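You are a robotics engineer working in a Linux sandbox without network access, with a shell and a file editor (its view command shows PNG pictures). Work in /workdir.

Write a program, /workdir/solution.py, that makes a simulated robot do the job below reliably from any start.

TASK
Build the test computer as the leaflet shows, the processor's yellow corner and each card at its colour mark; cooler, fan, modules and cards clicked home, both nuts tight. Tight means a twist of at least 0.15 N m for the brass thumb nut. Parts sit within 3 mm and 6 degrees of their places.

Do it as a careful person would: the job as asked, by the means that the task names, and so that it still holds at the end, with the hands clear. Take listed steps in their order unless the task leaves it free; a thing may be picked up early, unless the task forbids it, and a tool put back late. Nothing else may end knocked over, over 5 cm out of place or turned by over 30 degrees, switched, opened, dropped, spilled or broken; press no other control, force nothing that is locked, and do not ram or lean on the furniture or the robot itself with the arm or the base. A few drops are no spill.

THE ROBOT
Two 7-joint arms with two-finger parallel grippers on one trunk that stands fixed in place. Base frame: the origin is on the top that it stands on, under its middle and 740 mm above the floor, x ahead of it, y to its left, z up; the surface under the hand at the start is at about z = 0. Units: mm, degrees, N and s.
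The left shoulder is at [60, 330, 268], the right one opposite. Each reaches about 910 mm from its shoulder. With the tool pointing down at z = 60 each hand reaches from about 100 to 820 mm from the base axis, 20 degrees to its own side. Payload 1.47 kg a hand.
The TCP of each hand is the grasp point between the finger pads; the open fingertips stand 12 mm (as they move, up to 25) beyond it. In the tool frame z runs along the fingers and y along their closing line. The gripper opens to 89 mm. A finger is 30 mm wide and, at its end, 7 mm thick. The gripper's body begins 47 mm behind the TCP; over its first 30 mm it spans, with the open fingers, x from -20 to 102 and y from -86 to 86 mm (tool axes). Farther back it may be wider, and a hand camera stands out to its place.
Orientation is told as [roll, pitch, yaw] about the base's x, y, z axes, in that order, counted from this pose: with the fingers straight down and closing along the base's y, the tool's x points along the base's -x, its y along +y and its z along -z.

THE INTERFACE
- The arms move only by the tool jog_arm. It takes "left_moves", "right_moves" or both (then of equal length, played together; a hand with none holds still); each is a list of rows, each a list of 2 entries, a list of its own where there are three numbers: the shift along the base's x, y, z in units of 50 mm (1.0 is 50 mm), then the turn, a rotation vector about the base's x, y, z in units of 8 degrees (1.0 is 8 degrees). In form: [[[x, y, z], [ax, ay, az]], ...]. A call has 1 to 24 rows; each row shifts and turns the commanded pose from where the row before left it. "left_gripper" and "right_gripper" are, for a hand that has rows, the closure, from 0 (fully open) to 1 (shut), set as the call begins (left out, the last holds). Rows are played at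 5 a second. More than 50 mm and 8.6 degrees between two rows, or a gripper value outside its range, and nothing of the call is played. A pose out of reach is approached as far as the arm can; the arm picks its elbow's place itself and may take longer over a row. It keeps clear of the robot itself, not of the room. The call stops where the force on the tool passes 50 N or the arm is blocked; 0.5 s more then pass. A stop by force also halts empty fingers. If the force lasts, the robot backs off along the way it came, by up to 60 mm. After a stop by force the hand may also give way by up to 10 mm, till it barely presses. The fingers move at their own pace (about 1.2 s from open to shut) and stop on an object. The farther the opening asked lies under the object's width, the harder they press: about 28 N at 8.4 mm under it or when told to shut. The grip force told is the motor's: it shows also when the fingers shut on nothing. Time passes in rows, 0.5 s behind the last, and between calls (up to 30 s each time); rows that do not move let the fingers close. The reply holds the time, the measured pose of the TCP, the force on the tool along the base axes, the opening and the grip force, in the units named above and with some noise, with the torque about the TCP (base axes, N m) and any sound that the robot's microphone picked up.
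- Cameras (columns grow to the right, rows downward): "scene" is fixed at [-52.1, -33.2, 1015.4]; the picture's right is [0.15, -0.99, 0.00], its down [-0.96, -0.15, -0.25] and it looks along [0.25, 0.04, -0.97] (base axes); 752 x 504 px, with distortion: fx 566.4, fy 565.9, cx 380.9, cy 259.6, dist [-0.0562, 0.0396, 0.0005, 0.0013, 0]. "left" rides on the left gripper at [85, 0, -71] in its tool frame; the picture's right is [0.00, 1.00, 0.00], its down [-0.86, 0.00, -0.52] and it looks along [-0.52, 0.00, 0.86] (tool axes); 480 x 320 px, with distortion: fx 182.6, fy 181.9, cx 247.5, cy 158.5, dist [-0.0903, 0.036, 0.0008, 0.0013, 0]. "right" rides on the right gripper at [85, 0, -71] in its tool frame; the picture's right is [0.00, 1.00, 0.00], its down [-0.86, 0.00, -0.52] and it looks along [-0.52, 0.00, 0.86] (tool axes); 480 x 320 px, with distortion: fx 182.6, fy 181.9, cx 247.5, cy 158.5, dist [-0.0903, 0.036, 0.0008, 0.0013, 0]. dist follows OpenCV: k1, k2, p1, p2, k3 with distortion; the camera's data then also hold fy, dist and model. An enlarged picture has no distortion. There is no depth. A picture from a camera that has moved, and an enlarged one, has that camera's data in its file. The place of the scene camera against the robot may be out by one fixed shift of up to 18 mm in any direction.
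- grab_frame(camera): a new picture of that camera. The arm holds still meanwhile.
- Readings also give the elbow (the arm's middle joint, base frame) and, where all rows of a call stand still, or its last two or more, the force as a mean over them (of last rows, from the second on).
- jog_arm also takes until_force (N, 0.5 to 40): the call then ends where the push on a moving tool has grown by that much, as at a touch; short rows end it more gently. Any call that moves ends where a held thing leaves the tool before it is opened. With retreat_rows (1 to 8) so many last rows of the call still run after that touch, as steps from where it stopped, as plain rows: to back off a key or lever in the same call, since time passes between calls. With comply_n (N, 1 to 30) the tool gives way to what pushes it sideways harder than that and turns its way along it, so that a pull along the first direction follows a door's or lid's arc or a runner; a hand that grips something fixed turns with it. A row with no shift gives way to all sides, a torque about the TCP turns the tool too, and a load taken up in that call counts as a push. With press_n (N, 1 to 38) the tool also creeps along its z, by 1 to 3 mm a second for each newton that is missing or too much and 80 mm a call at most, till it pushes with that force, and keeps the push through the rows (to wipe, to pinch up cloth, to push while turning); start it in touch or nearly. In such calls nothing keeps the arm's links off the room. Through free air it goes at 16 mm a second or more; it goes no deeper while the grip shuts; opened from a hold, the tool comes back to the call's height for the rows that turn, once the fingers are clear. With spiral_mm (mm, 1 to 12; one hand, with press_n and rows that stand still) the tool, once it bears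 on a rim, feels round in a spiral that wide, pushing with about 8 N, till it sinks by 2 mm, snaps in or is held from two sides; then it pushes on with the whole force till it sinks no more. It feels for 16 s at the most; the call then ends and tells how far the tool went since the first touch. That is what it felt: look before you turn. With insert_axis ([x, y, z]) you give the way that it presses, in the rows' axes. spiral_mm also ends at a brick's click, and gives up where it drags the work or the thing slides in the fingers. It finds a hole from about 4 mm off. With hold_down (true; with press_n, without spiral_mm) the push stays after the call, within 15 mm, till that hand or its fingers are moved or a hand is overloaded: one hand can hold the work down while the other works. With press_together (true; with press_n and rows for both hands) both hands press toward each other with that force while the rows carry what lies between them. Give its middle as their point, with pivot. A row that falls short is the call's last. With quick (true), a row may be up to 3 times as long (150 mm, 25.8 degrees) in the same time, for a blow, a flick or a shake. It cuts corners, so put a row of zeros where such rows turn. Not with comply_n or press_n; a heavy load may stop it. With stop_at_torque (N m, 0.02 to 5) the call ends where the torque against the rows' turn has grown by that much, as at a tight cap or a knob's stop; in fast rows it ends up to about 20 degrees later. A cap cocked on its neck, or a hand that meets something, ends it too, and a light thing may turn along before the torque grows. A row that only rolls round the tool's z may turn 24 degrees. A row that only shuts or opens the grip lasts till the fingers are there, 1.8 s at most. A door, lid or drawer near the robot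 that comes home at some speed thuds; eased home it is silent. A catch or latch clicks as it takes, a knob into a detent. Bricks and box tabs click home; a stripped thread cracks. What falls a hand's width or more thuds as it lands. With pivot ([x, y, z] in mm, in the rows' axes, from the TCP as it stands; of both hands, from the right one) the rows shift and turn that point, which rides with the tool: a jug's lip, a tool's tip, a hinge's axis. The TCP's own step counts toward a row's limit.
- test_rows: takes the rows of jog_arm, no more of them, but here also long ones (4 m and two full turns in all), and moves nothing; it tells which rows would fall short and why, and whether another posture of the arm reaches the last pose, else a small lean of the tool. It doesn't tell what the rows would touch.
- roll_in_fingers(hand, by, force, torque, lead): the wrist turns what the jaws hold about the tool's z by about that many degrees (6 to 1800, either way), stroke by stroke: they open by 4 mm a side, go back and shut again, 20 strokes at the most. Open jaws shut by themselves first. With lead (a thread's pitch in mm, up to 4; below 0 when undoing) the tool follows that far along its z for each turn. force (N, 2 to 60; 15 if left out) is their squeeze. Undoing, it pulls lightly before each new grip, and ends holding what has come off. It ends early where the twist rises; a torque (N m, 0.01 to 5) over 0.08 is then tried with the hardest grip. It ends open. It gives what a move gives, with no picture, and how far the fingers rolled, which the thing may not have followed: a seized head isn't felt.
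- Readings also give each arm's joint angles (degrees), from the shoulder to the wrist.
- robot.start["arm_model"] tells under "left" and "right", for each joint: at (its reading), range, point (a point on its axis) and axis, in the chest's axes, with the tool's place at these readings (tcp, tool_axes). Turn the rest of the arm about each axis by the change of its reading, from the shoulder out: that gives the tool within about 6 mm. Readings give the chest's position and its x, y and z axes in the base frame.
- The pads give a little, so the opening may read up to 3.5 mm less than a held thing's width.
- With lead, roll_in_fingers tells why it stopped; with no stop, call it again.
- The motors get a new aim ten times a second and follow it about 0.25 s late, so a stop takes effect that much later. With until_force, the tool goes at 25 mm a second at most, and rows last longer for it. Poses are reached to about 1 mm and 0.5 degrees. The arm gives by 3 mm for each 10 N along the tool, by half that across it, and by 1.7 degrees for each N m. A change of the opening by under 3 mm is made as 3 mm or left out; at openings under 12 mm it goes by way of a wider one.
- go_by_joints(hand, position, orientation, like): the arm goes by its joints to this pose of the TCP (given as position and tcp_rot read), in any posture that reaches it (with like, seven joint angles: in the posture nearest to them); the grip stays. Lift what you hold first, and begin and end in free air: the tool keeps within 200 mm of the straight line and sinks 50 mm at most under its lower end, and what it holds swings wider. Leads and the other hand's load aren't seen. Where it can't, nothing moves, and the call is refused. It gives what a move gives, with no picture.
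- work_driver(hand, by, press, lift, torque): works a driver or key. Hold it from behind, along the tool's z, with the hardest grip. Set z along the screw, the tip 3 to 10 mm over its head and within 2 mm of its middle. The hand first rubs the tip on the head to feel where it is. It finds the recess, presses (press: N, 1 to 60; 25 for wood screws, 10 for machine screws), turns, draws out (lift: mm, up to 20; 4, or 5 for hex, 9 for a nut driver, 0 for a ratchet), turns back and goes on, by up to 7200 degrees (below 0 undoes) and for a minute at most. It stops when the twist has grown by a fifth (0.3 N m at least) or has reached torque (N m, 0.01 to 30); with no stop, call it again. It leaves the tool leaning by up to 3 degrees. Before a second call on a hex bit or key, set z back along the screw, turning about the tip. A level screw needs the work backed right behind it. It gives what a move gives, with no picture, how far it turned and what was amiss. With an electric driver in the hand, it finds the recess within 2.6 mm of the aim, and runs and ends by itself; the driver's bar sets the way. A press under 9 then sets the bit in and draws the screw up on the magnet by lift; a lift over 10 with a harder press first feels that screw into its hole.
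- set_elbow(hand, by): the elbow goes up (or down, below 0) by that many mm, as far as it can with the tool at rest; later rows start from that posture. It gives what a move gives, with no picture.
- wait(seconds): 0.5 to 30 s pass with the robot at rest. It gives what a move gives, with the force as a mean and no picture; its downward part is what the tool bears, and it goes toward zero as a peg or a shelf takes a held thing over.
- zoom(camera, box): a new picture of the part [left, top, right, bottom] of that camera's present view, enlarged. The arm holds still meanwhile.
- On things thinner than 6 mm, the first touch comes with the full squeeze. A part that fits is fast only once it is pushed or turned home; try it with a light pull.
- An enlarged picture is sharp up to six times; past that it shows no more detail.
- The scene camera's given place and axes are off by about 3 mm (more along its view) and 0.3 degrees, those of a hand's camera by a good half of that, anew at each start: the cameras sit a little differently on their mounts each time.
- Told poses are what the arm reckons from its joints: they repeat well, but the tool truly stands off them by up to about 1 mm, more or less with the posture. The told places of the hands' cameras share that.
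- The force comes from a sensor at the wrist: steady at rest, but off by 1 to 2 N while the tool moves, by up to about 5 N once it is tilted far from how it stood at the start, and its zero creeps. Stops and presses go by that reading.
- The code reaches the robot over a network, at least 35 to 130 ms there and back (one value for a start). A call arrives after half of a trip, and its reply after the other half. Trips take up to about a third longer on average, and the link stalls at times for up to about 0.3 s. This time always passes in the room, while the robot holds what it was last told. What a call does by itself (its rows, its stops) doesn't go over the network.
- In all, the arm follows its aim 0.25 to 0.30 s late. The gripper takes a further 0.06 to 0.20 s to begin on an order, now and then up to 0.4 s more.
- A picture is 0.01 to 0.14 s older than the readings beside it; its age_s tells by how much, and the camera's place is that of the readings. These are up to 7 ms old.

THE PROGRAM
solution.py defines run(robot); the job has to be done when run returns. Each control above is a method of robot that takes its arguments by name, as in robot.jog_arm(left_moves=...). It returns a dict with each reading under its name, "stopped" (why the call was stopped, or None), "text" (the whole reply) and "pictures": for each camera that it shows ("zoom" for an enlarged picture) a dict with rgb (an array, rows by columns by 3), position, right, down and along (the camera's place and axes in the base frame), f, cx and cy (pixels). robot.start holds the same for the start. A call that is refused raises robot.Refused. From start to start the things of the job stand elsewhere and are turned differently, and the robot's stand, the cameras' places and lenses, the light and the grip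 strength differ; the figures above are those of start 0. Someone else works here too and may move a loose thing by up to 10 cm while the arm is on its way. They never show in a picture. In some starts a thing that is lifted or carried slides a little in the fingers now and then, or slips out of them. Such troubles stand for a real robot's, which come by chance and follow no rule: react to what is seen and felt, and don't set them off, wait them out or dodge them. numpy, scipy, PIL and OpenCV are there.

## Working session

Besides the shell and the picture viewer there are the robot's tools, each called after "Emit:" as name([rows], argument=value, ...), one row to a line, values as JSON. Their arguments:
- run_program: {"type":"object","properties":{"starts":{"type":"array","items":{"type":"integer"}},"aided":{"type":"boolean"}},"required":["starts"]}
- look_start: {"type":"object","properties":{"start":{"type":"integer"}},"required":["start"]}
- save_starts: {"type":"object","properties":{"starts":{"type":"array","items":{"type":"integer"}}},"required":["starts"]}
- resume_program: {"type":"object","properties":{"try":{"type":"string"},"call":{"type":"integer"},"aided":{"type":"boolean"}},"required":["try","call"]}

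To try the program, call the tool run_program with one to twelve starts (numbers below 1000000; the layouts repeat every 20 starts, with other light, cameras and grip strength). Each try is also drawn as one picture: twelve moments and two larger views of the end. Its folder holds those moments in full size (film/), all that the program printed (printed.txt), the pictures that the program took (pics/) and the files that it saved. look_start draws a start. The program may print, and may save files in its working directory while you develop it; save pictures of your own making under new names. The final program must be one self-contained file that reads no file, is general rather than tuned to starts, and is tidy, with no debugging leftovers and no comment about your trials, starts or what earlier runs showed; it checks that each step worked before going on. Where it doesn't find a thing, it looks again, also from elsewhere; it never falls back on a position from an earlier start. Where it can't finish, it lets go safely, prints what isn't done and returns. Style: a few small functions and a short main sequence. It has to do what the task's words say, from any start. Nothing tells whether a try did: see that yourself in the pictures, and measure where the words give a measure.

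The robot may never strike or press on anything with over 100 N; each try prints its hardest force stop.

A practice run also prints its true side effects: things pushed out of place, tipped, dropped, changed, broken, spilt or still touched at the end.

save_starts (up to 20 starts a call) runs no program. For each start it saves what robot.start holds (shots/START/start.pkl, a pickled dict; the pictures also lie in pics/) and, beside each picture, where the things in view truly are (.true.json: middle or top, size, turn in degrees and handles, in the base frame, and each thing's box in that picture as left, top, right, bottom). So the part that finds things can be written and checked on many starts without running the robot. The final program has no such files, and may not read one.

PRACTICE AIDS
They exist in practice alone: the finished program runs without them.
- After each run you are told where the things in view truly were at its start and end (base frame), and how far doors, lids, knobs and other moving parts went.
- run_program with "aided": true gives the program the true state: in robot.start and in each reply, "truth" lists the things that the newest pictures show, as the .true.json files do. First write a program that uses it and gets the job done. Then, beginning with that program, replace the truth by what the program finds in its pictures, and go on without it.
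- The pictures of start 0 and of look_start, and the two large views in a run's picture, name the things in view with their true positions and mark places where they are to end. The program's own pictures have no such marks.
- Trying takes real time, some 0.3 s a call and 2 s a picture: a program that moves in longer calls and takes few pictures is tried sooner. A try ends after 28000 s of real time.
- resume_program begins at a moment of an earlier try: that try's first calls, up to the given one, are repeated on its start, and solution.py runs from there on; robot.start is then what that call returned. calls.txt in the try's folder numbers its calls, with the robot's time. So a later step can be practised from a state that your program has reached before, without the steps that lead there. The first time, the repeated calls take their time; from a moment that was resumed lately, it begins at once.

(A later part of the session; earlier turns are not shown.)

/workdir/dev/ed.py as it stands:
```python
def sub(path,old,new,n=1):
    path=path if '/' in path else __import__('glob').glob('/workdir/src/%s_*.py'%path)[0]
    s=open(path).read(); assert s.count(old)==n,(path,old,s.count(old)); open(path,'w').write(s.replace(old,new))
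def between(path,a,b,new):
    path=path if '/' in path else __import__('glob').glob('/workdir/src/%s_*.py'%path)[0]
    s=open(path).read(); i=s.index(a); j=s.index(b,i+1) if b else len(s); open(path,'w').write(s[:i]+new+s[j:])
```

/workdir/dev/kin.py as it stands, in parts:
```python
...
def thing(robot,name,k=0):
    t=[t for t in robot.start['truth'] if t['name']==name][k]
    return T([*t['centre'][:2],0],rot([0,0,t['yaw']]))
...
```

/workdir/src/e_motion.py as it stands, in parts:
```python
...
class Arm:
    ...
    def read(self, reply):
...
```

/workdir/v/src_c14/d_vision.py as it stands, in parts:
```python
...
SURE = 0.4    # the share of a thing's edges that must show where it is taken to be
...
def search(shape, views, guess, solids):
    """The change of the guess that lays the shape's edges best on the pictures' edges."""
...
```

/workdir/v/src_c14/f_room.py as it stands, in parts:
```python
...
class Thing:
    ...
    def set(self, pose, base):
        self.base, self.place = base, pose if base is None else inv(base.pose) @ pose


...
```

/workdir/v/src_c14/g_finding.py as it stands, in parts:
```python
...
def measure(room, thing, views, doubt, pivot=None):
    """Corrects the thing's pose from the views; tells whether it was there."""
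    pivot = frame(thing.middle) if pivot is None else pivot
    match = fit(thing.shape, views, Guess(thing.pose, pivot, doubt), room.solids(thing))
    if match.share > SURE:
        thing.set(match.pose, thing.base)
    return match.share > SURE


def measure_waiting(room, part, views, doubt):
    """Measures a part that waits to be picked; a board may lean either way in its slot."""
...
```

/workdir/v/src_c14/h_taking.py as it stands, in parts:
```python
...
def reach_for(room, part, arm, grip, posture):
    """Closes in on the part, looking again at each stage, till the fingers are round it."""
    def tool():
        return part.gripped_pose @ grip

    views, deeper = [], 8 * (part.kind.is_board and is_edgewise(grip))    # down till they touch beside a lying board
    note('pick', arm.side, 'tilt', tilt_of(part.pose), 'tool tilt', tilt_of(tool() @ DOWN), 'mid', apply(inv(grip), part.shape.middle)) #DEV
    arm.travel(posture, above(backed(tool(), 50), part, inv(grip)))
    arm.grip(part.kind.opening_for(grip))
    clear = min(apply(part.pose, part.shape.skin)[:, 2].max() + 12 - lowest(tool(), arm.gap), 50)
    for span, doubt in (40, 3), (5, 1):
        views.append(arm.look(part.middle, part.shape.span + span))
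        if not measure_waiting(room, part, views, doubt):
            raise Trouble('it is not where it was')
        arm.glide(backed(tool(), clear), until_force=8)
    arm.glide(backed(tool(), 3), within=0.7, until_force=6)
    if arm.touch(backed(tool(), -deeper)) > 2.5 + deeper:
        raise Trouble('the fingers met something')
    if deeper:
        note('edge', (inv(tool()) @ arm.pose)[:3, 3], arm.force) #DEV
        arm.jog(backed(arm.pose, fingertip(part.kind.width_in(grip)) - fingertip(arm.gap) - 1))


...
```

Emit:
run_program(starts=[208,228,126,142,145,159,68,62], aided=true)

```text
start 208: the program ran to its end; ended at 258 s after 151 calls; force stops 0; side effects: none; picture: runs/055_start208/film.png
truly, at the start (base frame, mm): test computer chassis middle [194.0, 29.0, 59.0], turned -87.0 degrees; processor middle [232.0, -196.0, 22.0], turned -90.0 degrees; clamp bar middle [222.0, 221.0, 23.0], turned -2.0 degrees; processor cooler middle [304.0, -211.0, 35.0], turned -90.0 degrees; cooler fan middle [233.0, -268.0, 20.0], turned -90.0 degrees; regulator module middle [301.0, -321.0, 33.0], turned -90.0 degrees; memory module middle [177.0, -221.0, 28.0], turned -90.0 degrees; memory module middle [145.0, -222.0, 28.0], turned -90.0 degrees; video card middle [228.0, 358.0, 52.0], turned -92.0 degrees; sound card middle [226.0, 313.0, 52.0], turned -92.0 degrees; modem card middle [224.0, 268.0, 52.0], turned -92.0 degrees; brass thumb nut middle [320.0, -359.0, 11.0], turned 11.0 degrees; brass thumb nut middle [233.0, -336.0, 18.0], turned 127.0 degrees; computer leaflet middle [518.0, 34.0, 133.0], turned -89.0 degrees; chip holder middle [243.0, -256.0, 14.0], turned -90.0 degrees; card holder middle [228.0, 291.0, 14.0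], turned -92.0 degrees
truly, at the end (base frame, mm): test computer chassis middle [194.0, 29.0, 59.0], turned -87.0 degrees; processor middle [233.0, -196.0, 22.0], turned -90.0 degrees; clamp bar middle [222.0, 221.0, 23.0], turned -2.0 degrees; processor cooler middle [221.0, -26.0, 42.0], turned 93.0 degrees; cooler fan middle [221.0, -26.0, 65.0], turned -88.0 degrees; regulator module middle [301.0, -320.0, 33.0], turned -90.0 degrees; memory module middle [178.0, -221.0, 27.0], turned -90.0 degrees; memory module middle [146.0, -221.0, 27.0], turned -90.0 degrees; video card middle [228.0, 358.0, 52.0], turned -92.0 degrees; sound card middle [226.0, 313.0, 52.0], turned -92.0 degrees; modem card middle [224.0, 268.0, 52.0], turned -92.0 degrees; brass thumb nut middle [320.0, -360.0, 11.0], turned 10.0 degrees; brass thumb nut middle [233.0, -336.0, 18.0], turned 126.0 degrees
} p[220.5, -15.8, 89.6] r[0.4, -18.4, -87.2] F[0.0, -0.2, 0.0] g58.1/0  
  #144 248s jog r  p[220.5, -16.3, 110.1] r[0.4, -18.4, -87.2] F[0.0, -0.1, -0.1] g58.1/0  
  #145 250s jog r  p[220.5, -16.2, 171.2] r[0.4, -18.4, -87.2] F[0.1, 0.0, -0.1] g58.1/0  
  #147 252s jog r {'gripper': 0.23} p[220.3, -16.0, 171.0] r[0.2, -18.2, -87.6] F[-0.1, -0.2, -0.1] g67.9/0  
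  #149 256s go_ r  p[366.8, -142.6, 344.3] r[4.6, -8.8, -134.8] F[0.2, 0.0, -0.4] g67.9/0 [39, -16, -3, 114, -7, 91, -9] 
  #150 258s go_ r  p[345.6, -348.9, 499.5] r[-0.1, 0.1, -179.9] F[0.0, -0.1, 0.0] g67.9/0 [15, -27, -11, 96, -5, 111, 3] 
  #151 258s go_ l  p[345.2, 350.0, 500.0] r[0.0, 0.2, 179.9] F[-0.1, 0.3, 0.1] g88.8/0 [55, -35, -30, 95, -19, 115, 21] 
RESULT built real 312 cpu 83 zoo 65/36 go_ 24/20 jog 58/50 wai 4/2                                                                                                                                                                                                                                                                                                                                                                                                                                                                                                                                                                                                                                                                                                                                                                                                                                                                                                                                                                                                                                                                                                                                                                                                                                                                                                                                                                                                                                                                                                                                                                                                                                                                                                                                                                     .

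start 228: the program ran to its end; ended at 243 s after 141 calls; force stops 0; side effects: none; picture: runs/055_start228/film.png
truly, at the start (base frame, mm): test computer chassis middle [194.0, 29.0, 59.0], turned -87.0 degrees; processor middle [232.0, -196.0, 22.0], turned -90.0 degrees; clamp bar middle [222.0, 221.0, 23.0], turned -2.0 degrees; processor cooler middle [304.0, -211.0, 35.0], turned -90.0 degrees; cooler fan middle [233.0, -268.0, 20.0], turned -90.0 degrees; regulator module middle [301.0, -321.0, 33.0], turned -90.0 degrees; memory module middle [177.0, -221.0, 28.0], turned -90.0 degrees; memory module middle [145.0, -222.0, 28.0], turned -90.0 degrees; video card middle [228.0, 358.0, 52.0], turned -92.0 degrees; sound card middle [226.0, 313.0, 52.0], turned -92.0 degrees; modem card middle [224.0, 268.0, 52.0], turned -92.0 degrees; brass thumb nut middle [320.0, -359.0, 11.0], turned 11.0 degrees; brass thumb nut middle [233.0, -336.0, 18.0], turned 127.0 degrees; computer leaflet middle [518.0, 34.0, 133.0], turned -89.0 degrees; chip holder middle [243.0, -256.0, 14.0], turned -90.0 degrees
truly, at the end (base frame, mm): test computer chassis middle [194.0, 29.0, 59.0], turned -87.0 degrees; processor middle [232.0, -196.0, 22.0], turned -90.0 degrees; clamp bar middle [222.0, 221.0, 23.0], turned -2.0 degrees; processor cooler middle [221.0, -26.0, 42.0], turned -87.0 degrees; cooler fan middle [221.0, -26.0, 65.0], turned -87.0 degrees; regulator module middle [301.0, -320.0, 33.0], turned -90.0 degrees; memory module middle [177.0, -221.0, 28.0], turned -90.0 degrees; memory module middle [145.0, -222.0, 28.0], turned -90.0 degrees; video card middle [228.0, 358.0, 52.0], turned -92.0 degrees; sound card middle [226.0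, 313.0, 52.0], turned -92.0 degrees; modem card middle [224.0, 268.0, 52.0], turned -92.0 degrees; brass thumb nut middle [320.0, -359.0, 11.0], turned 11.0 degrees; brass thumb nut middle [233.0, -336.0, 18.0], turned 127.0 degrees
0.3, -25.4, 85.4] r[-0.1, -18.6, -177.2] F[-0.2, 0.5, 0.1] g58.1/0  
  #134 233s jog r  p[230.7, -24.9, 105.1] r[-0.1, -18.6, -177.2] F[-0.3, 0.5, -0.1] g58.1/0  
  #135 235s jog r  p[230.5, -24.4, 171.6] r[-0.1, -18.6, -177.2] F[-0.1, 0.7, -0.1] g58.1/0  
  #137 238s jog r {'gripper': 0.23} p[230.4, -24.3, 171.5] r[-0.1, -18.6, -177.2] F[-0.1, 0.5, -0.1] g68.1/0  
  #139 240s go_ r  p[362.4, -142.8, 342.8] r[-3.7, -8.0, -174.0] F[0.0, 0.3, 0.2] g68.1/0 [30, -19, -2, 116, 6, 89, 22] 
  #140 242s go_ r  p[344.8, -350.7, 500.4] r[-0.5, 0.1, 180.0] F[0.1, 0.0, 0.0] g68.1/0 [15, -27, -11, 96, -5, 111, 3] 
  #141 243s go_ l  p[344.9, 350.0, 500.0] r[0.0, 0.0, -180.0] F[0.4, -0.2, -0.1] g88.8/0 [55, -35, -30, 95, -19, 115, 21] 
RESULT built real 255 cpu 44 zoo 39/23 go_ 15/9 jog 85/71 wai 2/1                                                                                                                                                                                                                                                                                                                                                                                                                                                                                                                                                                                                                                                                                                                                                                                                                                                                                                                                                                                                                                                                                                                                                                                                                                                                                                                                                                                                                         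                                                                                                                                                                                                                                                                                                                                            .

start 126: the program ran to its end; ended at 221 s after 120 calls; force stops 0; side effects: none; picture: runs/055_start126/film.png
truly, at the start (base frame, mm): test computer chassis middle [206.0, 74.0, 59.0], turned -89.0 degrees; processor middle [279.0, -158.0, 22.0], turned -92.0 degrees; clamp bar middle [313.0, 276.0, 23.0], turned -3.0 degrees; processor cooler middle [350.0, -176.0, 35.0], turned -92.0 degrees; cooler fan middle [276.0, -230.0, 20.0], turned -92.0 degrees; regulator module middle [342.0, -286.0, 33.0], turned -92.0 degrees; memory module middle [222.0, -181.0, 28.0], turned -92.0 degrees; memory module middle [190.0, -180.0, 28.0], turned -92.0 degrees; video card middle [322.0, 413.0, 52.0], turned -93.0 degrees; sound card middle [319.0, 368.0, 52.0], turned -93.0 degrees; modem card middle [317.0, 323.0, 52.0], turned -93.0 degrees; brass thumb nut middle [196.0, -287.0, 18.0], turned 88.0 degrees; brass thumb nut middle [252.0, -289.0, 18.0], turned 88.0 degrees; computer leaflet middle [572.0, 55.0, 133.0], turned -93.0 degrees; chip holder middle [286.0, -218.0, 14.0], turned -92.0 degrees; card holder middle [321.0, 346.0, 14.0], turned -93.0 degrees
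truly, at the end (base frame, mm): test computer chassis middle [206.0, 74.0, 59.0], turned -89.0 degrees; processor middle [279.0, -158.0, 22.0], turned -92.0 degrees; clamp bar middle [313.0, 276.0, 23.0], turned -3.0 degrees; processor cooler middle [232.0, 19.0, 42.0], turned -88.0 degrees; cooler fan middle [232.0, 19.0, 65.0], turned -88.0 degrees; regulator module middle [342.0, -285.0, 33.0], turned -92.0 degrees; memory module middle [222.0, -181.0, 28.0], turned -92.0 degrees; memory module middle [190.0, -180.0, 28.0], turned -92.0 degrees; video card middle [322.0, 413.0, 52.0], turned -93.0 degrees; sound card middle [319.0, 368.0, 52.0], turned -93.0 degrees; modem card middle [317.0, 323.0, 52.0], turned -93.0 degrees; brass thumb nut middle [196.0, -287.0, 18.0], turned 88.0 degrees; brass thumb nut middle [252.0, -289.0, 18.0], turned 88.0 degrees
.35} p[237.1, 18.4, 84.3] r[-0.4, -8.5, -178.3] F[0.3, 0.0, 0.1] g58.0/0  
  #113 211s jog r  p[236.3, 19.6, 103.5] r[-0.4, -8.5, -178.3] F[0.1, -0.3, -0.1] g58.0/0  
  #114 213s jog r  p[236.7, 19.3, 169.1] r[-0.7, -8.3, -178.3] F[0.1, -0.5, 0.1] g58.0/0  
  #116 216s jog r {'gripper': 0.24} p[236.6, 19.3, 169.0] r[-0.6, -8.3, -178.3] F[0.0, -0.5, 0.0] g68.0/0  
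  #118 218s go_ r  p[378.5, -123.9, 344.4] r[-1.6, -2.9, -175.9] F[0.0, -0.7, 0.1] g68.0/0 [34, -18, -2, 115, 2, 84, 27] 
  #119 220s go_ r  p[344.8, -350.3, 500.8] r[-0.2, 0.4, 179.8] F[-0.4, 0.4, 0.1] g68.0/0 [15, -28, -11, 96, -5, 111, 3] 
  #120 221s go_ l  p[344.7, 349.9, 499.8] r[0.0, 0.1, -179.9] F[-0.1, 0.0, 0.1] g88.9/0 [55, -35, -30, 95, -19, 115, 21] 
RESULT built real 262 cpu 63 zoo 41/26 go_ 18/11 jog 59/50 wai 2/1                                                                                                                                                                                                                                                                                                                                                                                                                                                                                                                                                                                                                                                                                                                                                                                                                                                                                                                                                                                                                                                                                                                                                                                                                                                                                                                                                                                                                                                                                                                                                                                                                                                                                                                                                                     .

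start 142: the program ran to its end; ended at 266 s after 122 calls; force stops 0; side effects: none; picture: runs/055_start142/film.png
truly, at the start (base frame, mm): test computer chassis middle [333.0, 66.0, 59.0], turned -179.0 degrees; processor middle [324.0, -219.0, 22.0], turned -91.0 degrees; clamp bar middle [347.0, 232.0, 23.0], turned -10.0 degrees; processor cooler middle [312.0, -102.0, 23.0], turned -22.0 degrees; cooler fan middle [323.0, -291.0, 20.0], turned -91.0 degrees; regulator module middle [390.0, -345.0, 33.0], turned -91.0 degrees; memory module middle [268.0, -243.0, 28.0], turned -91.0 degrees; memory module middle [236.0, -243.0, 28.0], turned -91.0 degrees; video card middle [371.0, 366.0, 52.0], turned -100.0 degrees; sound card middle [363.0, 322.0, 52.0], turned -100.0 degrees; modem card middle [355.0, 278.0, 52.0], turned -100.0 degrees; brass thumb nut middle [244.0, -350.0, 18.0], turned 89.0 degrees; brass thumb nut middle [300.0, -351.0, 18.0], turned 89.0 degrees; chip holder middle [333.0, -279.0, 14.0], turned -91.0 degrees; computer leaflet middle [629.0, -109.0, 133.0], turned -88.0 degrees; card holder middle [362.0, 300.0, 14.0], turned -100.0 degrees
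truly, at the end (base frame, mm): test computer chassis middle [333.0, 66.0, 59.0], turned -179.0 degrees; processor middle [324.0, -219.0, 22.0], turned -91.0 degrees; clamp bar middle [347.0, 232.0, 23.0], turned -10.0 degrees; processor cooler middle [278.0, 40.0, 42.0], turned -179.0 degrees; cooler fan middle [278.0, 40.0, 65.0], turned -179.0 degrees; regulator module middle [390.0, -345.0, 33.0], turned -91.0 degrees; memory module middle [268.0, -243.0, 28.0], turned -91.0 degrees; memory module middle [236.0, -243.0, 28.0], turned -91.0 degrees; video card middle [371.0, 366.0, 52.0], turned -100.0 degrees; sound card middle [363.0, 322.0, 52.0], turned -100.0 degrees; modem card middle [355.0, 278.0, 52.0], turned -100.0 degrees; brass thumb nut middle [244.0, -350.0, 18.0], turned 89.0 degrees; brass thumb nut middle [300.0, -351.0, 18.0], turned 89.0 degrees
.35} p[278.7, 39.1, 81.7] r[-0.1, 0.8, -179.1] F[0.2, -0.1, -0.3] g58.0/0  
  #115 256s jog r  p[278.6, 39.5, 101.5] r[-0.1, 0.8, -179.1] F[0.2, -0.1, -0.3] g58.0/0  
  #116 257s jog r  p[278.6, 39.2, 167.7] r[-0.2, 0.8, -179.1] F[0.2, -0.1, -0.3] g58.0/0  
  #118 260s jog r {'gripper': 0.24} p[278.6, 39.1, 167.5] r[-0.1, 0.8, -179.1] F[0.1, -0.1, -0.3] g68.0/0  
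  #120 262s go_ r  p[406.3, -129.0, 345.9] r[1.6, 1.6, -178.7] F[0.1, 0.2, -0.2] g68.0/0 [34, -16, -2, 114, -3, 81, 31] 
  #121 265s go_ r  p[345.4, -350.1, 500.0] r[0.0, -0.1, -180.0] F[0.1, 0.1, -0.2] g68.0/0 [15, -27, -11, 96, -5, 111, 3] 
  #122 266s go_ l  p[344.9, 350.6, 499.9] r[0.0, 0.3, 180.0] F[0.0, -0.4, 0.4] g88.8/0 [55, -36, -30, 95, -19, 115, 21] 
RESULT built real 340 cpu 117 zoo 49/34 go_ 20/18 jog 51/38 wai 2/0                                                                                                                                                                                                                                                                                                                                                                                                                                                                                                                                                                                                                                                                                                                                                                                                                                                                                                                                                                                                                                                                                                                                                                                                                                                                                                                                                                                                                                                                                                                                                                                                                                                                                                                                                                     .

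start 145: the program ran to its end; ended at 239 s after 147 calls; force stops 0; side effects: none; picture: runs/055_start145/film.png
truly, at the start (base frame, mm): test computer chassis middle [292.0, 73.0, 59.0], turned -88.0 degrees; processor middle [275.0, -145.0, 22.0], turned -90.0 degrees; clamp bar middle [313.0, 280.0, 23.0], turned -1.0 degrees; processor cooler middle [347.0, -160.0, 35.0], turned -90.0 degrees; cooler fan middle [275.0, -217.0, 20.0], turned -90.0 degrees; regulator module middle [343.0, -270.0, 33.0], turned -90.0 degrees; memory module middle [220.0, -170.0, 28.0], turned -90.0 degrees; memory module middle [188.0, -170.0, 28.0], turned -90.0 degrees; video card middle [315.0, 416.0, 52.0], turned -91.0 degrees; sound card middle [314.0, 371.0, 52.0], turned -91.0 degrees; modem card middle [314.0, 326.0, 52.0], turned -91.0 degrees; brass thumb nut middle [253.0, -277.0, 18.0], turned 90.0 degrees; computer leaflet middle [572.0, 146.0, 133.0], turned -90.0 degrees; chip holder middle [285.0, -205.0, 14.0], turned -90.0 degrees; card holder middle [317.0, 350.0, 14.0], turned -91.0 degrees
truly, at the end (base frame, mm): test computer chassis middle [291.0, 73.0, 59.0], turned -88.0 degrees; processor middle [275.0, -145.0, 22.0], turned -90.0 degrees; clamp bar middle [313.0, 280.0, 23.0], turned -1.0 degrees; processor cooler middle [318.0, 18.0, 42.0], turned -88.0 degrees; cooler fan middle [318.0, 18.0, 65.0], turned -88.0 degrees; regulator module middle [343.0, -270.0, 33.0], turned -90.0 degrees; memory module middle [220.0, -170.0, 28.0], turned -90.0 degrees; memory module middle [188.0, -170.0, 28.0], turned -90.0 degrees; video card middle [315.0, 416.0, 52.0], turned -91.0 degrees; sound card middle [314.0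, 371.0, 52.0], turned -91.0 degrees; modem card middle [314.0, 326.0, 52.0], turned -91.0 degrees; brass thumb nut middle [166.0, -312.0, 11.0], turned 140.0 degrees; brass thumb nut middle [253.0, -277.0, 18.0], turned 90.0 degrees
0.35} p[322.4, 17.5, 84.2] r[-0.4, -8.7, -177.9] F[-0.3, 0.5, 0.1] g58.1/0  
  #140 230s jog r  p[321.4, 19.1, 103.3] r[-0.8, -8.6, -177.6] F[-0.4, 0.5, 0.0] g58.1/0  
  #141 232s jog r  p[321.3, 18.4, 170.2] r[-0.8, -8.6, -177.6] F[-0.3, 0.4, 0.1] g58.1/0  
  #143 234s jog r {'gripper': 0.23} p[321.3, 18.4, 170.0] r[-0.8, -8.6, -177.6] F[-0.3, 0.4, 0.1] g67.9/0  
  #145 237s go_ r  p[413.7, -144.2, 349.6] r[-1.0, -3.0, -176.4] F[-0.1, 0.3, 0.4] g67.9/0 [34, -13, -6, 110, 1, 85, 24] 
  #146 238s go_ r  p[344.5, -350.3, 500.5] r[-0.2, 0.2, 180.0] F[0.0, 0.4, 0.5] g67.9/0 [15, -27, -11, 96, -5, 111, 3] 
  #147 239s go_ l  p[344.9, 350.1, 499.7] r[-0.1, 0.1, -179.9] F[-0.1, 0.0, 0.3] g88.9/0 [55, -35, -30, 95, -19, 115, 21] 
RESULT built real 241 cpu 42 zoo 39/22 go_ 14/8 jog 92/73 wai 2/1                                                                                                                                                                                                                                                                                                                                                                                                                                                                                                                                                                                                                                                                                                                                                                                                                                                                                                                                                                                                                                                                                                                                                                                                                                                                                                                                                                                                                         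                                                                                                                                                                                                                                                                                                                                            .

start 159: the program ran to its end; ended at 189 s after 116 calls; force stops 0; side effects: none; picture: runs/055_start159/film.png
truly, at the start (base frame, mm): test computer chassis middle [303.0, 21.0, 59.0], turned -162.0 degrees; processor middle [331.0, -202.0, 22.0], turned -86.0 degrees; clamp bar middle [327.0, 240.0, 23.0], turned 3.0 degrees; processor cooler middle [404.0, -212.0, 35.0], turned -86.0 degrees; cooler fan middle [336.0, -274.0, 20.0], turned -86.0 degrees; regulator module middle [407.0, -322.0, 33.0], turned -86.0 degrees; memory module middle [277.0, -231.0, 28.0], turned -86.0 degrees; memory module middle [246.0, -233.0, 28.0], turned -86.0 degrees; video card middle [320.0, 376.0, 52.0], turned -87.0 degrees; sound card middle [323.0, 332.0, 52.0], turned -87.0 degrees; modem card middle [325.0, 287.0, 52.0], turned -87.0 degrees; brass thumb nut middle [262.0, -339.0, 18.0], turned 94.0 degrees; brass thumb nut middle [393.0, -368.0, 11.0], turned -179.0 degrees; chip holder middle [345.0, -261.0, 14.0], turned -86.0 degrees; computer leaflet middle [609.0, 6.0, 133.0], turned -87.0 degrees
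truly, at the end (base frame, mm): test computer chassis middle [303.0, 21.0, 59.0], turned -162.0 degrees; processor middle [331.0, -202.0, 22.0], turned -86.0 degrees; clamp bar middle [327.0, 240.0, 23.0], turned 3.0 degrees; processor cooler middle [257.0, -20.0, 42.0], turned 18.0 degrees; cooler fan middle [257.0, -20.0, 65.0], turned -162.0 degrees; regulator module middle [407.0, -322.0, 33.0], turned -86.0 degrees; memory module middle [277.0, -231.0, 28.0], turned -86.0 degrees; memory module middle [246.0, -233.0, 28.0], turned -86.0 degrees; video card middle [320.0, 376.0, 52.0], turned -87.0 degrees; sound card middle [323.0, 332.0, 52.0], turned -87.0 degrees; modem card middle [325.0, 287.0, 52.0], turned -87.0 degrees; brass thumb nut middle [262.0, -339.0, 18.0], turned 94.0 degrees; brass thumb nut middle [393.0, -368.0, 11.0], turned -179.0 degrees
58.1, -19.6, 81.6] r[-0.3, 0.6, -161.9] F[-0.2, -0.1, -0.2] g58.1/0  
  #109 179s jog r  p[258.1, -19.6, 101.8] r[-0.3, 0.6, -161.9] F[-0.3, 0.1, -0.5] g58.1/0  
  #110 181s jog r  p[258.3, -19.0, 167.9] r[-0.3, 0.6, -161.9] F[-0.1, 0.1, -0.4] g58.1/0  
  #112 184s jog r {'gripper': 0.23} p[258.3, -19.0, 167.7] r[-0.2, 0.6, -161.9] F[-0.2, 0.0, -0.5] g68.0/0  
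  #114 186s go_ r  p[382.8, -147.6, 341.4] r[0.3, 1.0, -169.3] F[-0.1, -0.2, -0.6] g68.0/0 [35, -22, -4, 120, -2, 81, 21] 
  #115 188s go_ r  p[344.6, -350.2, 500.7] r[0.0, 0.4, -179.9] F[-0.3, -0.4, -0.4] g68.0/0 [15, -28, -11, 96, -6, 111, 3] 
  #116 188s go_ l  p[345.2, 350.3, 500.4] r[-0.1, -0.2, 179.9] F[0.1, 0.0, 0.4] g88.8/0 [55, -35, -31, 94, -19, 116, 21] 
RESULT built real 217 cpu 41 zoo 40/22 go_ 16/10 jog 58/46 wai 2/1                                                                                                                                                                                                                                                                                                                                                                                                                                                                                                                                                                                                                                                                                                                                                                                                                                                                                                                                                                                                                                                                                                                                                                                                                                                                                                                                                                                                                                                                                                                                                                                                                                                                                                                                                                     .

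start 68: the program ran to its end; ended at 164 s after 103 calls; force stops 0; side effects: none; picture: runs/055_start68/film.png
truly, at the start (base frame, mm): test computer chassis middle [194.0, 29.0, 59.0], turned -87.0 degrees; processor middle [232.0, -196.0, 22.0], turned -90.0 degrees; clamp bar middle [222.0, 221.0, 23.0], turned -2.0 degrees; processor cooler middle [304.0, -211.0, 35.0], turned -90.0 degrees; cooler fan middle [233.0, -268.0, 20.0], turned -90.0 degrees; regulator module middle [301.0, -321.0, 33.0], turned -90.0 degrees; memory module middle [177.0, -221.0, 28.0], turned -90.0 degrees; memory module middle [145.0, -222.0, 28.0], turned -90.0 degrees; video card middle [228.0, 358.0, 52.0], turned -92.0 degrees; sound card middle [226.0, 313.0, 52.0], turned -92.0 degrees; modem card middle [224.0, 268.0, 52.0], turned -92.0 degrees; brass thumb nut middle [320.0, -359.0, 11.0], turned 11.0 degrees; computer leaflet middle [518.0, 34.0, 133.0], turned -89.0 degrees; chip holder middle [243.0, -256.0, 14.0], turned -90.0 degrees
truly, at the end (base frame, mm): test computer chassis middle [194.0, 29.0, 59.0], turned -87.0 degrees; processor middle [232.0, -196.0, 22.0], turned -90.0 degrees; clamp bar middle [222.0, 221.0, 23.0], turned -2.0 degrees; processor cooler middle [221.0, -26.0, 42.0], turned -87.0 degrees; cooler fan middle [221.0, -26.0, 65.0], turned -87.0 degrees; regulator module middle [301.0, -320.0, 33.0], turned -90.0 degrees; memory module middle [177.0, -221.0, 28.0], turned -90.0 degrees; memory module middle [145.0, -222.0, 28.0], turned -90.0 degrees; video card middle [228.0, 358.0, 52.0], turned -92.0 degrees; sound card middle [226.0, 313.0, 52.0], turned -92.0 degrees; modem card middle [224.0, 268.0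, 52.0], turned -92.0 degrees; brass thumb nut middle [320.0, -359.0, 11.0], turned 11.0 degrees; brass thumb nut middle [233.0, -336.0, 18.0], turned 127.0 degrees
.35} p[229.7, -24.4, 85.1] r[0.0, -19.1, -177.4] F[-0.2, 0.2, 0.5] g58.1/0  
  #96 155s jog r  p[229.0, -24.5, 105.4] r[0.0, -19.1, -177.4] F[-0.2, 0.1, 0.5] g58.1/0  
  #97 157s jog r  p[229.0, -24.9, 171.6] r[0.0, -19.1, -177.4] F[-0.1, 0.2, 0.5] g58.1/0  
  #99 160s jog r {'gripper': 0.23} p[229.0, -24.8, 171.4] r[0.0, -19.1, -177.4] F[-0.2, 0.2, 0.5] g68.0/0  
  #101 162s go_ r  p[361.7, -143.1, 342.6] r[-3.7, -8.2, -174.2] F[0.0, 0.0, 0.6] g68.0/0 [31, -19, -3, 116, 6, 89, 22] 
  #102 163s go_ r  p[344.8, -350.6, 500.1] r[-0.4, 0.5, -179.9] F[0.0, -0.1, 0.4] g68.0/0 [15, -28, -11, 96, -5, 110, 3] 
  #103 164s go_ l  p[345.0, 349.9, 499.9] r[0.2, 0.1, 179.7] F[-0.1, 0.0, -0.5] g88.7/0 [55, -35, -30, 95, -19, 115, 21] 
RESULT built real 208 cpu 44 zoo 40/22 go_ 16/9 jog 45/38 wai 2/1                                                                                                                                                                                                                                                                                                                                                                                                                                                                                                                                                                                                                                                                                                                                                                                                                                                                                                                                                                                                                                                                                                                                                                                                                                                                                                                                                                                                                                                                                              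                                                                                                                                                                                                                                                                       .

start 62: the program ran to its end; ended at 275 s after 139 calls; force stops 0; side effects: none; picture: runs/055_start62/film.png
truly, at the start (base frame, mm): test computer chassis middle [333.0, 66.0, 59.0], turned -179.0 degrees; processor middle [324.0, -219.0, 22.0], turned -91.0 degrees; clamp bar middle [347.0, 232.0, 23.0], turned -10.0 degrees; processor cooler middle [312.0, -102.0, 23.0], turned -22.0 degrees; cooler fan middle [323.0, -291.0, 20.0], turned -91.0 degrees; regulator module middle [390.0, -346.0, 33.0], turned -91.0 degrees; memory module middle [268.0, -243.0, 28.0], turned -91.0 degrees; memory module middle [236.0, -243.0, 28.0], turned -91.0 degrees; video card middle [372.0, 366.0, 52.0], turned -100.0 degrees; sound card middle [364.0, 322.0, 52.0], turned -100.0 degrees; modem card middle [356.0, 278.0, 52.0], turned -100.0 degrees; brass thumb nut middle [244.0, -350.0, 18.0], turned 89.0 degrees; brass thumb nut middle [300.0, -351.0, 18.0], turned 89.0 degrees; chip holder middle [333.0, -280.0, 14.0], turned -91.0 degrees; card holder middle [362.0, 300.0, 14.0], turned -100.0 degrees; computer leaflet middle [629.0, -110.0, 133.0], turned -88.0 degrees
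truly, at the end (base frame, mm): test computer chassis middle [333.0, 66.0, 59.0], turned -179.0 degrees; processor middle [324.0, -219.0, 22.0], turned -91.0 degrees; clamp bar middle [347.0, 232.0, 23.0], turned -10.0 degrees; processor cooler middle [278.0, 40.0, 42.0], turned -179.0 degrees; cooler fan middle [278.0, 40.0, 65.0], turned -179.0 degrees; regulator module middle [390.0, -345.0, 33.0], turned -91.0 degrees; memory module middle [268.0, -243.0, 28.0], turned -91.0 degrees; memory module middle [236.0, -243.0, 28.0], turned -91.0 degrees; video card middle [372.0, 366.0, 52.0], turned -100.0 degrees; sound card middle [364.0, 322.0, 52.0], turned -100.0 degrees; modem card middle [356.0, 278.0, 52.0], turned -100.0 degrees; brass thumb nut middle [244.0, -350.0, 18.0], turned 89.0 degrees; brass thumb nut middle [300.0, -351.0, 18.0], turned 89.0 degrees
per': 0.35} p[277.1, 40.7, 81.6] r[-0.8, 1.5, -179.3] F[-0.1, 0.1, 0.9] g58.0/0  
  #132 265s jog r  p[277.3, 40.6, 101.7] r[-0.8, 1.5, -179.3] F[0.2, 0.0, 0.1] g58.0/0  
  #133 267s jog r  p[276.8, 40.1, 169.0] r[-0.8, 1.5, -179.3] F[0.2, 0.2, 0.1] g58.0/0  
  #135 269s jog r {'gripper': 0.24} p[276.8, 40.1, 168.9] r[-0.8, 1.5, -179.3] F[0.1, 0.0, 0.1] g68.0/0  
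  #137 272s go_ r  p[406.3, -127.9, 346.6] r[1.6, 2.1, -178.7] F[0.1, 0.1, 0.4] g68.0/0 [35, -16, -3, 114, -3, 81, 32] 
  #138 274s go_ r  p[344.6, -349.5, 499.5] r[-0.1, 0.3, -180.0] F[0.5, -0.2, 0.6] g68.0/0 [15, -28, -11, 96, -5, 111, 3] 
  #139 275s go_ l  p[344.7, 350.1, 499.8] r[-0.2, 0.1, -180.0] F[0.4, 0.3, 0.1] g88.8/0 [54, -35, -30, 95, -19, 115, 21] 
RESULT built real 337 cpu 100 zoo 46/32 go_ 20/17 jog 71/51 wai 2/0                                                                                                                                                                                                                                                                                                                                                                                                                                                                                                                                                                                                                                                                                                                                                                                                                                                                                                                                                                                                                                                                                                                                                                                                                                                                                                                                                                                                                                                                                                                                                                                                                                                                                                                                                                     .
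```

```bash
cd /workdir; python3 dev/sum.py 055 '[12] ' | sed -E 's/ [A-Z][a-z][0-9]+//g' | cut -c1-900; grep -c pop runs/055*/printed.txt
```

```text
##### 055_start126 1 cooler#30: pick right tilt 0.0 tool tilt 0.0 mid [-0 0 11.5] [g51.8] seat 30.8 0.0 touch 2.6 press 1 [0.2 0.3 -1]
2 fan#72: pick right tilt 0.0 tool tilt 10.0 mid [-0.3 0 20.6] [g50.0] seat 35.0 0.0 touch 6.3 pressed [-1.7 1.1 -1.5] [1.2 2.3 2] press 1 [-1.2 0.6 0.6]
RESULT built real 262 cpu 63 zoo 41/26 go_ 18/11 jog 59/50 wai 2/1
##### 055_start142 1 cooler#34: {rec#53 COOLER 0.36 x2 [312 -103 24] tilt 0} pick right tilt 0.0 tool tilt 20.0 mid [-2.2 0 16.3] [g52.0] seat 35.0 180.0(#57 1,-0,1,-0,-1,0)(#58 2,0,8,0,2,-0)(#59 7,0,20,-0,3,0) touch 2.0 press 1 [0.1 0.8 -0.3]
2 fan#79: pick right tilt 0.0 tool tilt 0.0 mid [-0 0 18.3] [g50.0] seat 35.0 0.0 touch 1.4 press 1 [-0.5 0.6 0.1]
RESULT built real 340 cpu 117 zoo 49/34 go_ 20/18 jog 51/38 wai 2/0
##### 055_start145 1 cooler#26: pick right tilt 0.0 tool tilt 0.0 mid [-0 0 11.5] [g51.9] seat 35.0 0.0 touch 1.6 press 1 [-0.3 0.1 -0.3]
2 fan#62: pick right tilt 0.0 tool tilt 10.0 mid [-0.3 0 20.6] [g49.9] seat 35.0 0.0 touch 7.8 pressed [-0.3 0.1 -7.0] [0 1.2 15.1] touch 7.0 pressed [0.8 0.5 -7.1] [-2.1 -0.2 17.1] touch 6.9 pressed [-1.1 -0.8 -6.8] [-0.8 1.7 16] touch 5.5 pressed [-1.3 1.1 -0.9] [3.4 2.1 1.2] press 1 [-0.8 1.1 0.2]
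RESULT built real 241 cpu 42 zoo 39/22 go_ 14/8 jog 92/73 wai 2/1
##### 055_start159 1 cooler#28: pick right tilt 0.0 tool tilt 0.0 mid [-0 0 11.5] [g52.1] seat 28.9 180.0 touch 5.1 pressed [0.7 0.5 -2.7] [1.2 1.9 -0.8] press 1 [0.1 0.7 -0.1]
2 fan#66: pick right tilt 0.0 tool tilt 0.0 mid [-0 0 18.3](#56 1,5,0,-0,0,0) [g50.0] seat 35.0 0.0 touch 1.6 press 1 [-0.6 -0.1 -0.2]
RESULT built real 217 cpu 41 zoo 40/22 go_ 16/10 jog 58/46 wai 2/1
##### 055_start208 1 cooler#26: pick right tilt 0.0 tool tilt 0.0 mid [-0 0 11.5] [g52.1] seat 29.6 180.0 touch 1.4 press 1 [-0.2 0.6 -0.4]
2 fan#60: pick right tilt 0.0 tool tilt 20.0 mid [-0.0 0 22.7](#56 -0,-0,0,0,0,0) [g29.3] 
   !! fan: the fingers missed it
     (#61 -0,3,0,-0,-0,0)(#62 -1,-5,0,0,-0,-0) {rec#72 FAN 0.03 x1 [233 -274 42] tilt 105} {rec#73 FAN 0.03 x1 [232 -273 38] tilt 105} {rec#74 FAN 0.52 x1 [316 -260 21] tilt 2} surveyed s102 [] {rec#75 FAN 0.55 x2 [312 -259 16] tilt 1} pick right tilt 0.0 tool tilt 20.0 mid [1.1 0 26.0] [g49.9] seat 35.0 0.0 touch 1.2 press 1 [-0.2 -0.1 0.5]
RESULT built real 312 cpu 83 zoo 65/36 go_ 24/20 jog 58/50 wai 4/2
##### 055_start228 1 cooler#26: pick right tilt 0.0 tool tilt 0.0 mid [-0 0 11.5] [g52.2] seat 29.7 0.0 touch 1.9 press 1 [-0.7 -0.1 0.0]
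2 fan#64: pick right tilt 0.0 tool tilt 20.0 mid [-0.0 0 22.7] [g50.0] seat 35.0 0.0 touch 8.2 pressed [-1.6 0.0 -7] [0.8 -1.3 12.1] touch 7.1 pressed [-0.4 0.0 -7.2] [-0.1 -1.7 13.7] touch 7.3 pressed [-2.0 -0.9 -7.0] [-2.5 -0.9 14] touch 7.0 pressed [-3.3 -0.6 -6.3] [-2.5 -0.8 13.8] touch 5.7 pressed [-1.5 1.8 -1.1] [0.7 2.9 2] press 1 [-1.0 1.3 0.0]
RESULT built real 255 cpu 44 zoo 39/23 go_ 15/9 jog 85/71 wai 2/1
##### 055_start62 1 cooler#31: {rec#50 COOLER 0.39 x2 [311 -101 23] tilt 0} pick right tilt 0.0 tool tilt 20.0 mid [-2.2 0 16.3] [g52.1] seat 35.0 0.0 touch 5.7 pressed [0.1 0.3 -2.2] [2.5 0.9 3.5] press 1 [0.2 0.3 -0.9]
2 fan#82: pick right tilt 0.0 tool tilt 0.0 mid [-0 0 18.3] [g50.0] seat 35.0 0.0 touch 6.3 pressed [-1 0.7 -2.1] [2 0.7 2.3] press 1 [-1.0 0.5 -0.0]
RESULT built real 337 cpu 100 zoo 46/32 go_ 20/17 jog 71/51 wai 2/0
##### 055_start68 1 cooler#28: pick right tilt 0.0 tool tilt 0.0 mid [-0 0 11.5] [g52.0] seat 29.8 0.0 touch 1.5 press 1 [0.5 -0.2 1.8]
2 fan#61: pick right tilt 0.0 tool tilt 20.0 mid [-0.0 0 22.7] [g50.0] seat 35.0 0.0 touch 1.7 press 1 [-0.3 0.1 0]
RESULT built real 208 cpu 44 zoo 40/22 go_ 16/9 jog 45/38 wai 2/1
runs/055_start126/printed.txt:0
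runs/055_start142/printed.txt:0
runs/055_start145/printed.txt:0
runs/055_start159/printed.txt:0
runs/055_start208/printed.txt:0
runs/055_start228/printed.txt:0
runs/055_start62/printed.txt:0
runs/055_start68/printed.txt:0
```

```bash
cd /workdir; python3 - <<'E'
import re,glob,numpy as np,collections
R=collections.defaultdict(list)
for d in sorted(glob.glob('runs/04[6-9]*')+glob.glob('runs/05[0145]*')):
    L=open(d+'/printed.txt').read().split('\n')
    for i,l in enumerate(L):
        if l.startswith('  * pick'):
            f=[]
            for m in L[i+1:i+40]:
                g=re.match(r'  fit#(\d+) (\S+) ([\d.]+)',m)
                if g: f.append((g[2],float(g[3])))
                if "'gripper': 1.0" in m or not m.startswith('  '): break
            if len(f)>=2 and f[0][0]==f[1][0]: R[f[0][0]].append((round(f[1][1]/max(f[0][1],.01),2),f[0][1],f[1][1],d[5:8]+d[14:]))
for k,v in R.items():
    v.sort(); print(k,len(v),v[:6],'median',v[len(v)//2][0])
E
```

```text
PROCESSOR 49 [(0.72, 0.97, 0.7, '04865'), (0.76, 0.98, 0.74, '051161'), (0.79, 0.97, 0.77, '050144'), (0.79, 0.98, 0.77, '04671'), (0.8, 0.95, 0.76, '050142'), (0.81, 0.95, 0.77, '050150')] median 0.91
COOLER 57 [(0.55, 0.65, 0.36, '051160'), (0.67, 0.66, 0.44, '051169'), (0.73, 0.59, 0.43, '051160'), (0.83, 0.66, 0.55, '051169'), (0.84, 0.67, 0.56, '051169'), (0.88, 0.49, 0.43, '051160')] median 0.96
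FAN 44 [(0.52, 0.97, 0.5, '049136'), (0.54, 0.84, 0.45, '055208'), (0.56, 0.81, 0.45, '054208'), (0.67, 0.96, 0.64, '050144'), (0.71, 0.98, 0.7, '04863'), (0.75, 0.8, 0.6, '054228')] median 0.93
REGULATOR 58 [(0.71, 0.66, 0.47, '051162'), (0.75, 0.69, 0.52, '051162'), (0.76, 0.87, 0.66, '049126'), (0.76, 0.92, 0.7, '051162'), (0.79, 0.78, 0.62, '050144'), (0.8, 0.87, 0.7, '04862')] median 0.94
MEMORY 83 [(0.48, 0.56, 0.27, '051162'), (0.54, 0.56, 0.3, '051162'), (0.59, 0.54, 0.32, '051162'), (0.62, 0.68, 0.42, '04862'), (0.63, 0.73, 0.46, '051162'), (0.64, 0.9, 0.58, '051162')] median 0.92
CARD 112 [(0.59, 0.56, 0.33, '051170'), (0.7, 0.54, 0.38, '051163'), (0.77, 0.57, 0.44, '051170'), (0.82, 0.6, 0.49, '051170'), (0.84, 0.61, 0.51, '051170'), (0.85, 0.53, 0.45, '051170')] median 1.0
BAR 37 [(0.71, 0.48, 0.34, '051170'), (0.79, 0.8, 0.63, '051165'), (0.85, 0.52, 0.44, '051170'), (0.85, 0.67, 0.57, '051170'), (0.91, 0.99, 0.9, '050145'), (0.93, 1.0, 0.93, '04869')] median 0.97
NUT 99 [(0.5, 0.88, 0.44, '049137'), (0.51, 0.49, 0.25, '050145'), (0.72, 0.53, 0.38, '050150'), (0.73, 0.99, 0.72, '049137'), (0.74, 0.99, 0.73, '050145'), (0.75, 0.97, 0.73, '050150')] median 0.93
```

```bash
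cd /workdir; export PYTHONPATH=$PYTHONPATH:dev; python3 - <<'E'
from ed import *
sub('g','''    """Corrects the thing's pose from the views; tells whether it was there."""''','''    """Corrects the thing's pose from the views; tells how surely it was there, or 0."""''')
sub('g','''        thing.set(match.pose, thing.base)
    return match.share > SURE''','''        thing.set(match.pose, thing.base)
    return match.share * (match.share > SURE)''')
sub('h','''    views, deeper = [], 8''','''    views, seen, deeper = [], 0, 8''')
sub('h','''        if not measure_waiting(room, part, views, doubt):
            raise''','''        before, seen = seen, measure_waiting(room, part, views, doubt)
        if seen <= 0.6 * before:
            raise''')
E
for d in runs/02[7-9]* runs/03* runs/04* runs/050* runs/052* runs/05[45]*; do python3 - "$d" <<'E'
import re,sys
d=sys.argv[1]; cur=''
try: L=open(d+'/printed.txt').read().split('\n')
except: sys.exit()
if any('DROP' in l for l in L): sys.exit()
ev=[]
for l in L:
    if l.startswith('=='): cur=l[3:14]
    if re.search('left the tool|slipped out|not seen in the fingers|thud',l): ev.append(cur+':'+re.search('left the tool|slipped out|not seen in the fingers|thud',l)[0]+('' if cur else ' '+l[:20]))
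if ev: print(d[5:],ev[:5])
E
done; ls -d runs/02[7-9]* runs/03* runs/04* runs/050* runs/052* | wc -l
```

```text
027_start26 ['processor:thud']
029_start40 ['cooler:not seen in the fingers', 'cooler:not seen in the fingers', 'cooler:not seen in the fingers']
030_start41 ['fan:thud', 'nut 2:left the tool']
033_start45 [":thud   #1 656s rol l {'by"]
036_start42 ['1 cooler ca:left the tool']
042_start41 ['2 fan call :thud']
042_start44 ['10 nut call:left the tool']
043_start40 ['10 nut call:thud']
043_start41 ['5 memory mo:left the tool']
044_start50 ['4 memory mo:thud', '6 card call:left the tool', '8 card call:thud']
044_start57 ['3 regulator:thud']
045_start57 ['7 card call:thud']
046_start70 ['10 nut call:thud']
046_start72 ['3 regulator:left the tool', '3 regulator:not seen in the fingers']
046_start73 ['11 nut call:left the tool', '11 nut call:not seen in the fingers']
048_start61 ['9 clamp bar:left the tool']
048_start68 ['10 nut call:left the tool', '10 nut call:slipped out', '10 nut call:thud', '10 nut call:left the tool', '10 nut call:left the tool']
049_start134 ['9 clamp bar:left the tool', '9 clamp bar:slipped out', '11 nut call:left the tool']
050_start144 ['8 card call:left the tool', '8 card call:slipped out']
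050_start145 ['10 nut call:left the tool', '11 nut call:left the tool', '11 nut call:slipped out']
050_start150 ['10 nut call:left the tool', '10 nut call:slipped out']
93
```

```bash
cd /workdir; for r in 043_start41 044_start50 044_start57 045_start57 046_start72 050_start144 048_start61 049_start134; do echo "### $r"; grep -n -B2 -E 'left the tool|thud' runs/$r/printed.txt | grep -v fit# | cut -c1-210 | head -9; grep RESULT runs/$r/printed.txt | cut -c1-40; done
```

```text
### 043_start41
295-  #248 422s jog l {'gripper': 1.0} p[186.4, -167.5, 46.0] r[-0.2, -0.1, -89.7] F[-3.1, -0.4, -0.3] g4.1/26  
296-  #249 424s jog l  p[187.6, -167.1, 65.8] r[-0.1, -0.1, -89.5] F[-0.6, 0.1, -0.3] g3.7/26  
297:  #250 426s jog l  p[187.5, -166.7, 172.0] r[0.0, -0.2, -89.5] F[-0.6, 0.1, -0.2] g0.0/22  stopped in row 4 (left hand): the held thing left the tool; the commanded pose is now the measured one
RESULT [5] real 492 cpu 132 zoo 166/67 g
### 044_start50
75-  #59 87s jog r {'gripper': 1.0} p[276.7, -213.1, 45.5] r[-8.6, 0.0, -94.6] F[-2.7, 0.7, 1.0] g3.5/25  
76-  #60 91s jog r  p[278.0, -213.5, 145.7] r[-8.4, 0.0, -94.7] F[0.0, -0.4, 0.0] g3.5/26  
77:  #61 93s jog r {'gripper': 0.78} p[278.0, -213.5, 145.6] r[-8.4, 0.0, -94.7] F[0.1, -0.3, 0.2] g20.0/0  heard: thud
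--
93-  #77 120s jog l {'force': 4} p[382.3, 380.7, 92.9] r[0.0, 0.0, -13.5] F[0.0, 0.1, 0.5] g18.9/0  
94-  #78 122s jog l {'gripper': 1.0} p[382.3, 380.9, 92.8] r[0.1, 0.0, -13.6] F[0.3, 1.0, 0.1] g1.6/24  
95:  #79 124s jog l  p[381.9, 380.7, 133.3] r[0.0, -0.1, -13.5] F[-0.2, 0.2, 0.1] g0.0/23  stopped in row 6 (left hand): the held thing left the tool; the commanded pose is now the measured one
--
113-  #97 154s jog l {'gripper': 1.0} p[361.0, 294.3, 92.7] r[0.1, -0.1, -13.5] F[0.2, 0.5, 0.0] g1.6/24  
RESULT                                  
### 044_start57
54-  #38 51s jog r {'gripper': 1.0} p[336.1, -327.1, 65.3] r[-0.4, 0.0, -2.3] F[0.0, -3.7, 0.2] g1.6/24  
55-  #39 54s jog r  p[335.6, -325.6, 165.6] r[-0.1, 0.0, -2.3] F[-0.1, 0.0, -0.1] g1.6/24  
56:  #40 56s jog r {'gripper': 0.78} p[335.6, -325.6, 165.5] r[-0.1, 0.0, -2.3] F[-0.1, 0.1, 0.0] g20.0/0  heard: thud
RESULT                                  
### 045_start57
158-  #107 188s go_ l  p[345.3, 349.7, 500.5] r[0.1, -0.2, -179.9] F[0.0, -0.2, -6.5] g2.4/24 [55, -35, -31, 94, -19, 116, 21] 
159-  * pick left tilt 1.66 tool tilt 10.0 mid [-9.18 -6.7  41.25]
160:  #110 191s go_ l  p[312.0, 366.0, 365.7] r[5.8, -0.1, 90.6] F[0.0, -0.2, -0.7] g1.6/24 [49, -49, -32, 124, -22, 104, -66] heard: thud
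RESULT                                  
### 046_start72
203-  #174 301s jog r {'force': 4} p[324.5, -251.5, 65.3] r[0.0, 0.1, -9.0] F[-0.1, 0.0, 0.1] g11.2/0  
204-  #175 303s jog r {'gripper': 1.0} p[323.8, -252.8, 65.2] r[-0.3, 0.1, -9.1] F[0.3, -4.0, 0.8] g1.6/24  
205:  #176 304s jog r  p[324.0, -251.0, 85.8] r[0.0, 0.0, -8.9] F[-0.1, -0.2, -0.3] g0.0/22  stopped in row 6 (right hand): the held thing left the tool; the commanded pose is now the measured one
RESULT [9, 10, 11] real 1170 cpu 179 zoo
### 050_start144
437-  #380 703s jog l {'force': 4} p[359.1, 279.8, 93.2] r[0.2, 0.1, 1.8] F[-0.6, 0.3, -0.6] g18.8/0  
438-  #381 706s jog l {'gripper': 1.0} p[359.1, 279.7, 93.1] r[0.1, 0.1, 1.8] F[-0.4, -0.2, -0.5] g1.7/24  
439:  #382 707s jog l  p[359.3, 279.5, 113.2] r[0.2, 0.1, 1.8] F[-0.6, 0.6, -0.7] g0.0/23  stopped in row 6 (left hand): the held thing left the tool; the commanded pose is now the measured one
RESULT built real 1613 cpu 255 zoo 172/9
### 048_start61
474-  #412 718s jog l {'gripper': 1.0} p[249.4, 285.7, 47.9] r[0.3, 20.0, -10.7] F[0.5, -0.2, 0.5] g13.9/28  
475-  #413 720s jog l  p[249.0, 286.1, 68.1] r[-0.1, 20.2, -10.8] F[0.6, 0.0, -0.3] g13.9/28  
476:  #414 722s jog l  p[248.8, 285.5, 172.8] r[-0.1, 20.2, -10.8] F[0.8, 0.1, 0.3] g0.0/19  stopped in row 6 (left hand): the held thing left the tool; the commanded pose is now the measured one
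RESULT [9, 10, 11] real 1643 cpu 427 zoo
### 049_start134
522-  #452 768s jog l {'force': 4} p[341.2, 290.3, 44.9] r[0.1, -0.1, 8.3] F[0.4, 0.1, -0.2] g24.1/0  
523-  #453 771s jog l {'gripper': 1.0} p[341.1, 290.2, 44.6] r[0.1, 0.0, 8.3] F[0.5, 0.1, 0.3] g14.1/28  
524:  #454 772s jog l  p[340.7, 290.0, 65.3] r[0.1, -0.1, 8.3] F[0.2, 0.2, 0.2] g0.0/19  stopped in row 6 (left hand): the held thing left the tool; the commanded pose is now the measured one
--
762-  #674 1250s jog r {'gripper': 1.0} p[318.7, -316.2, 31.4] r[-0.1, -18.9, 88.7] F[-0.6, -0.7, 0.2] g23.3/28  
763-  #675 1252s jog r  p[318.2, -316.0, 51.3] r[-0.2, -18.9, 88.7] F[-0.6, -0.6, -0.4] g23.3/28  
764:  #676 1253s jog r  p[317.9, -316.0, 143.0] r[-0.3, -18.7, 88.7] F[-0.5, -0.2, 0.0] g0.0/19  stopped in row 4 (right hand): the held thing left the tool; the commanded pose is now the measured one
RESULT [11] real 1837 cpu 334 zoo 244/18
```

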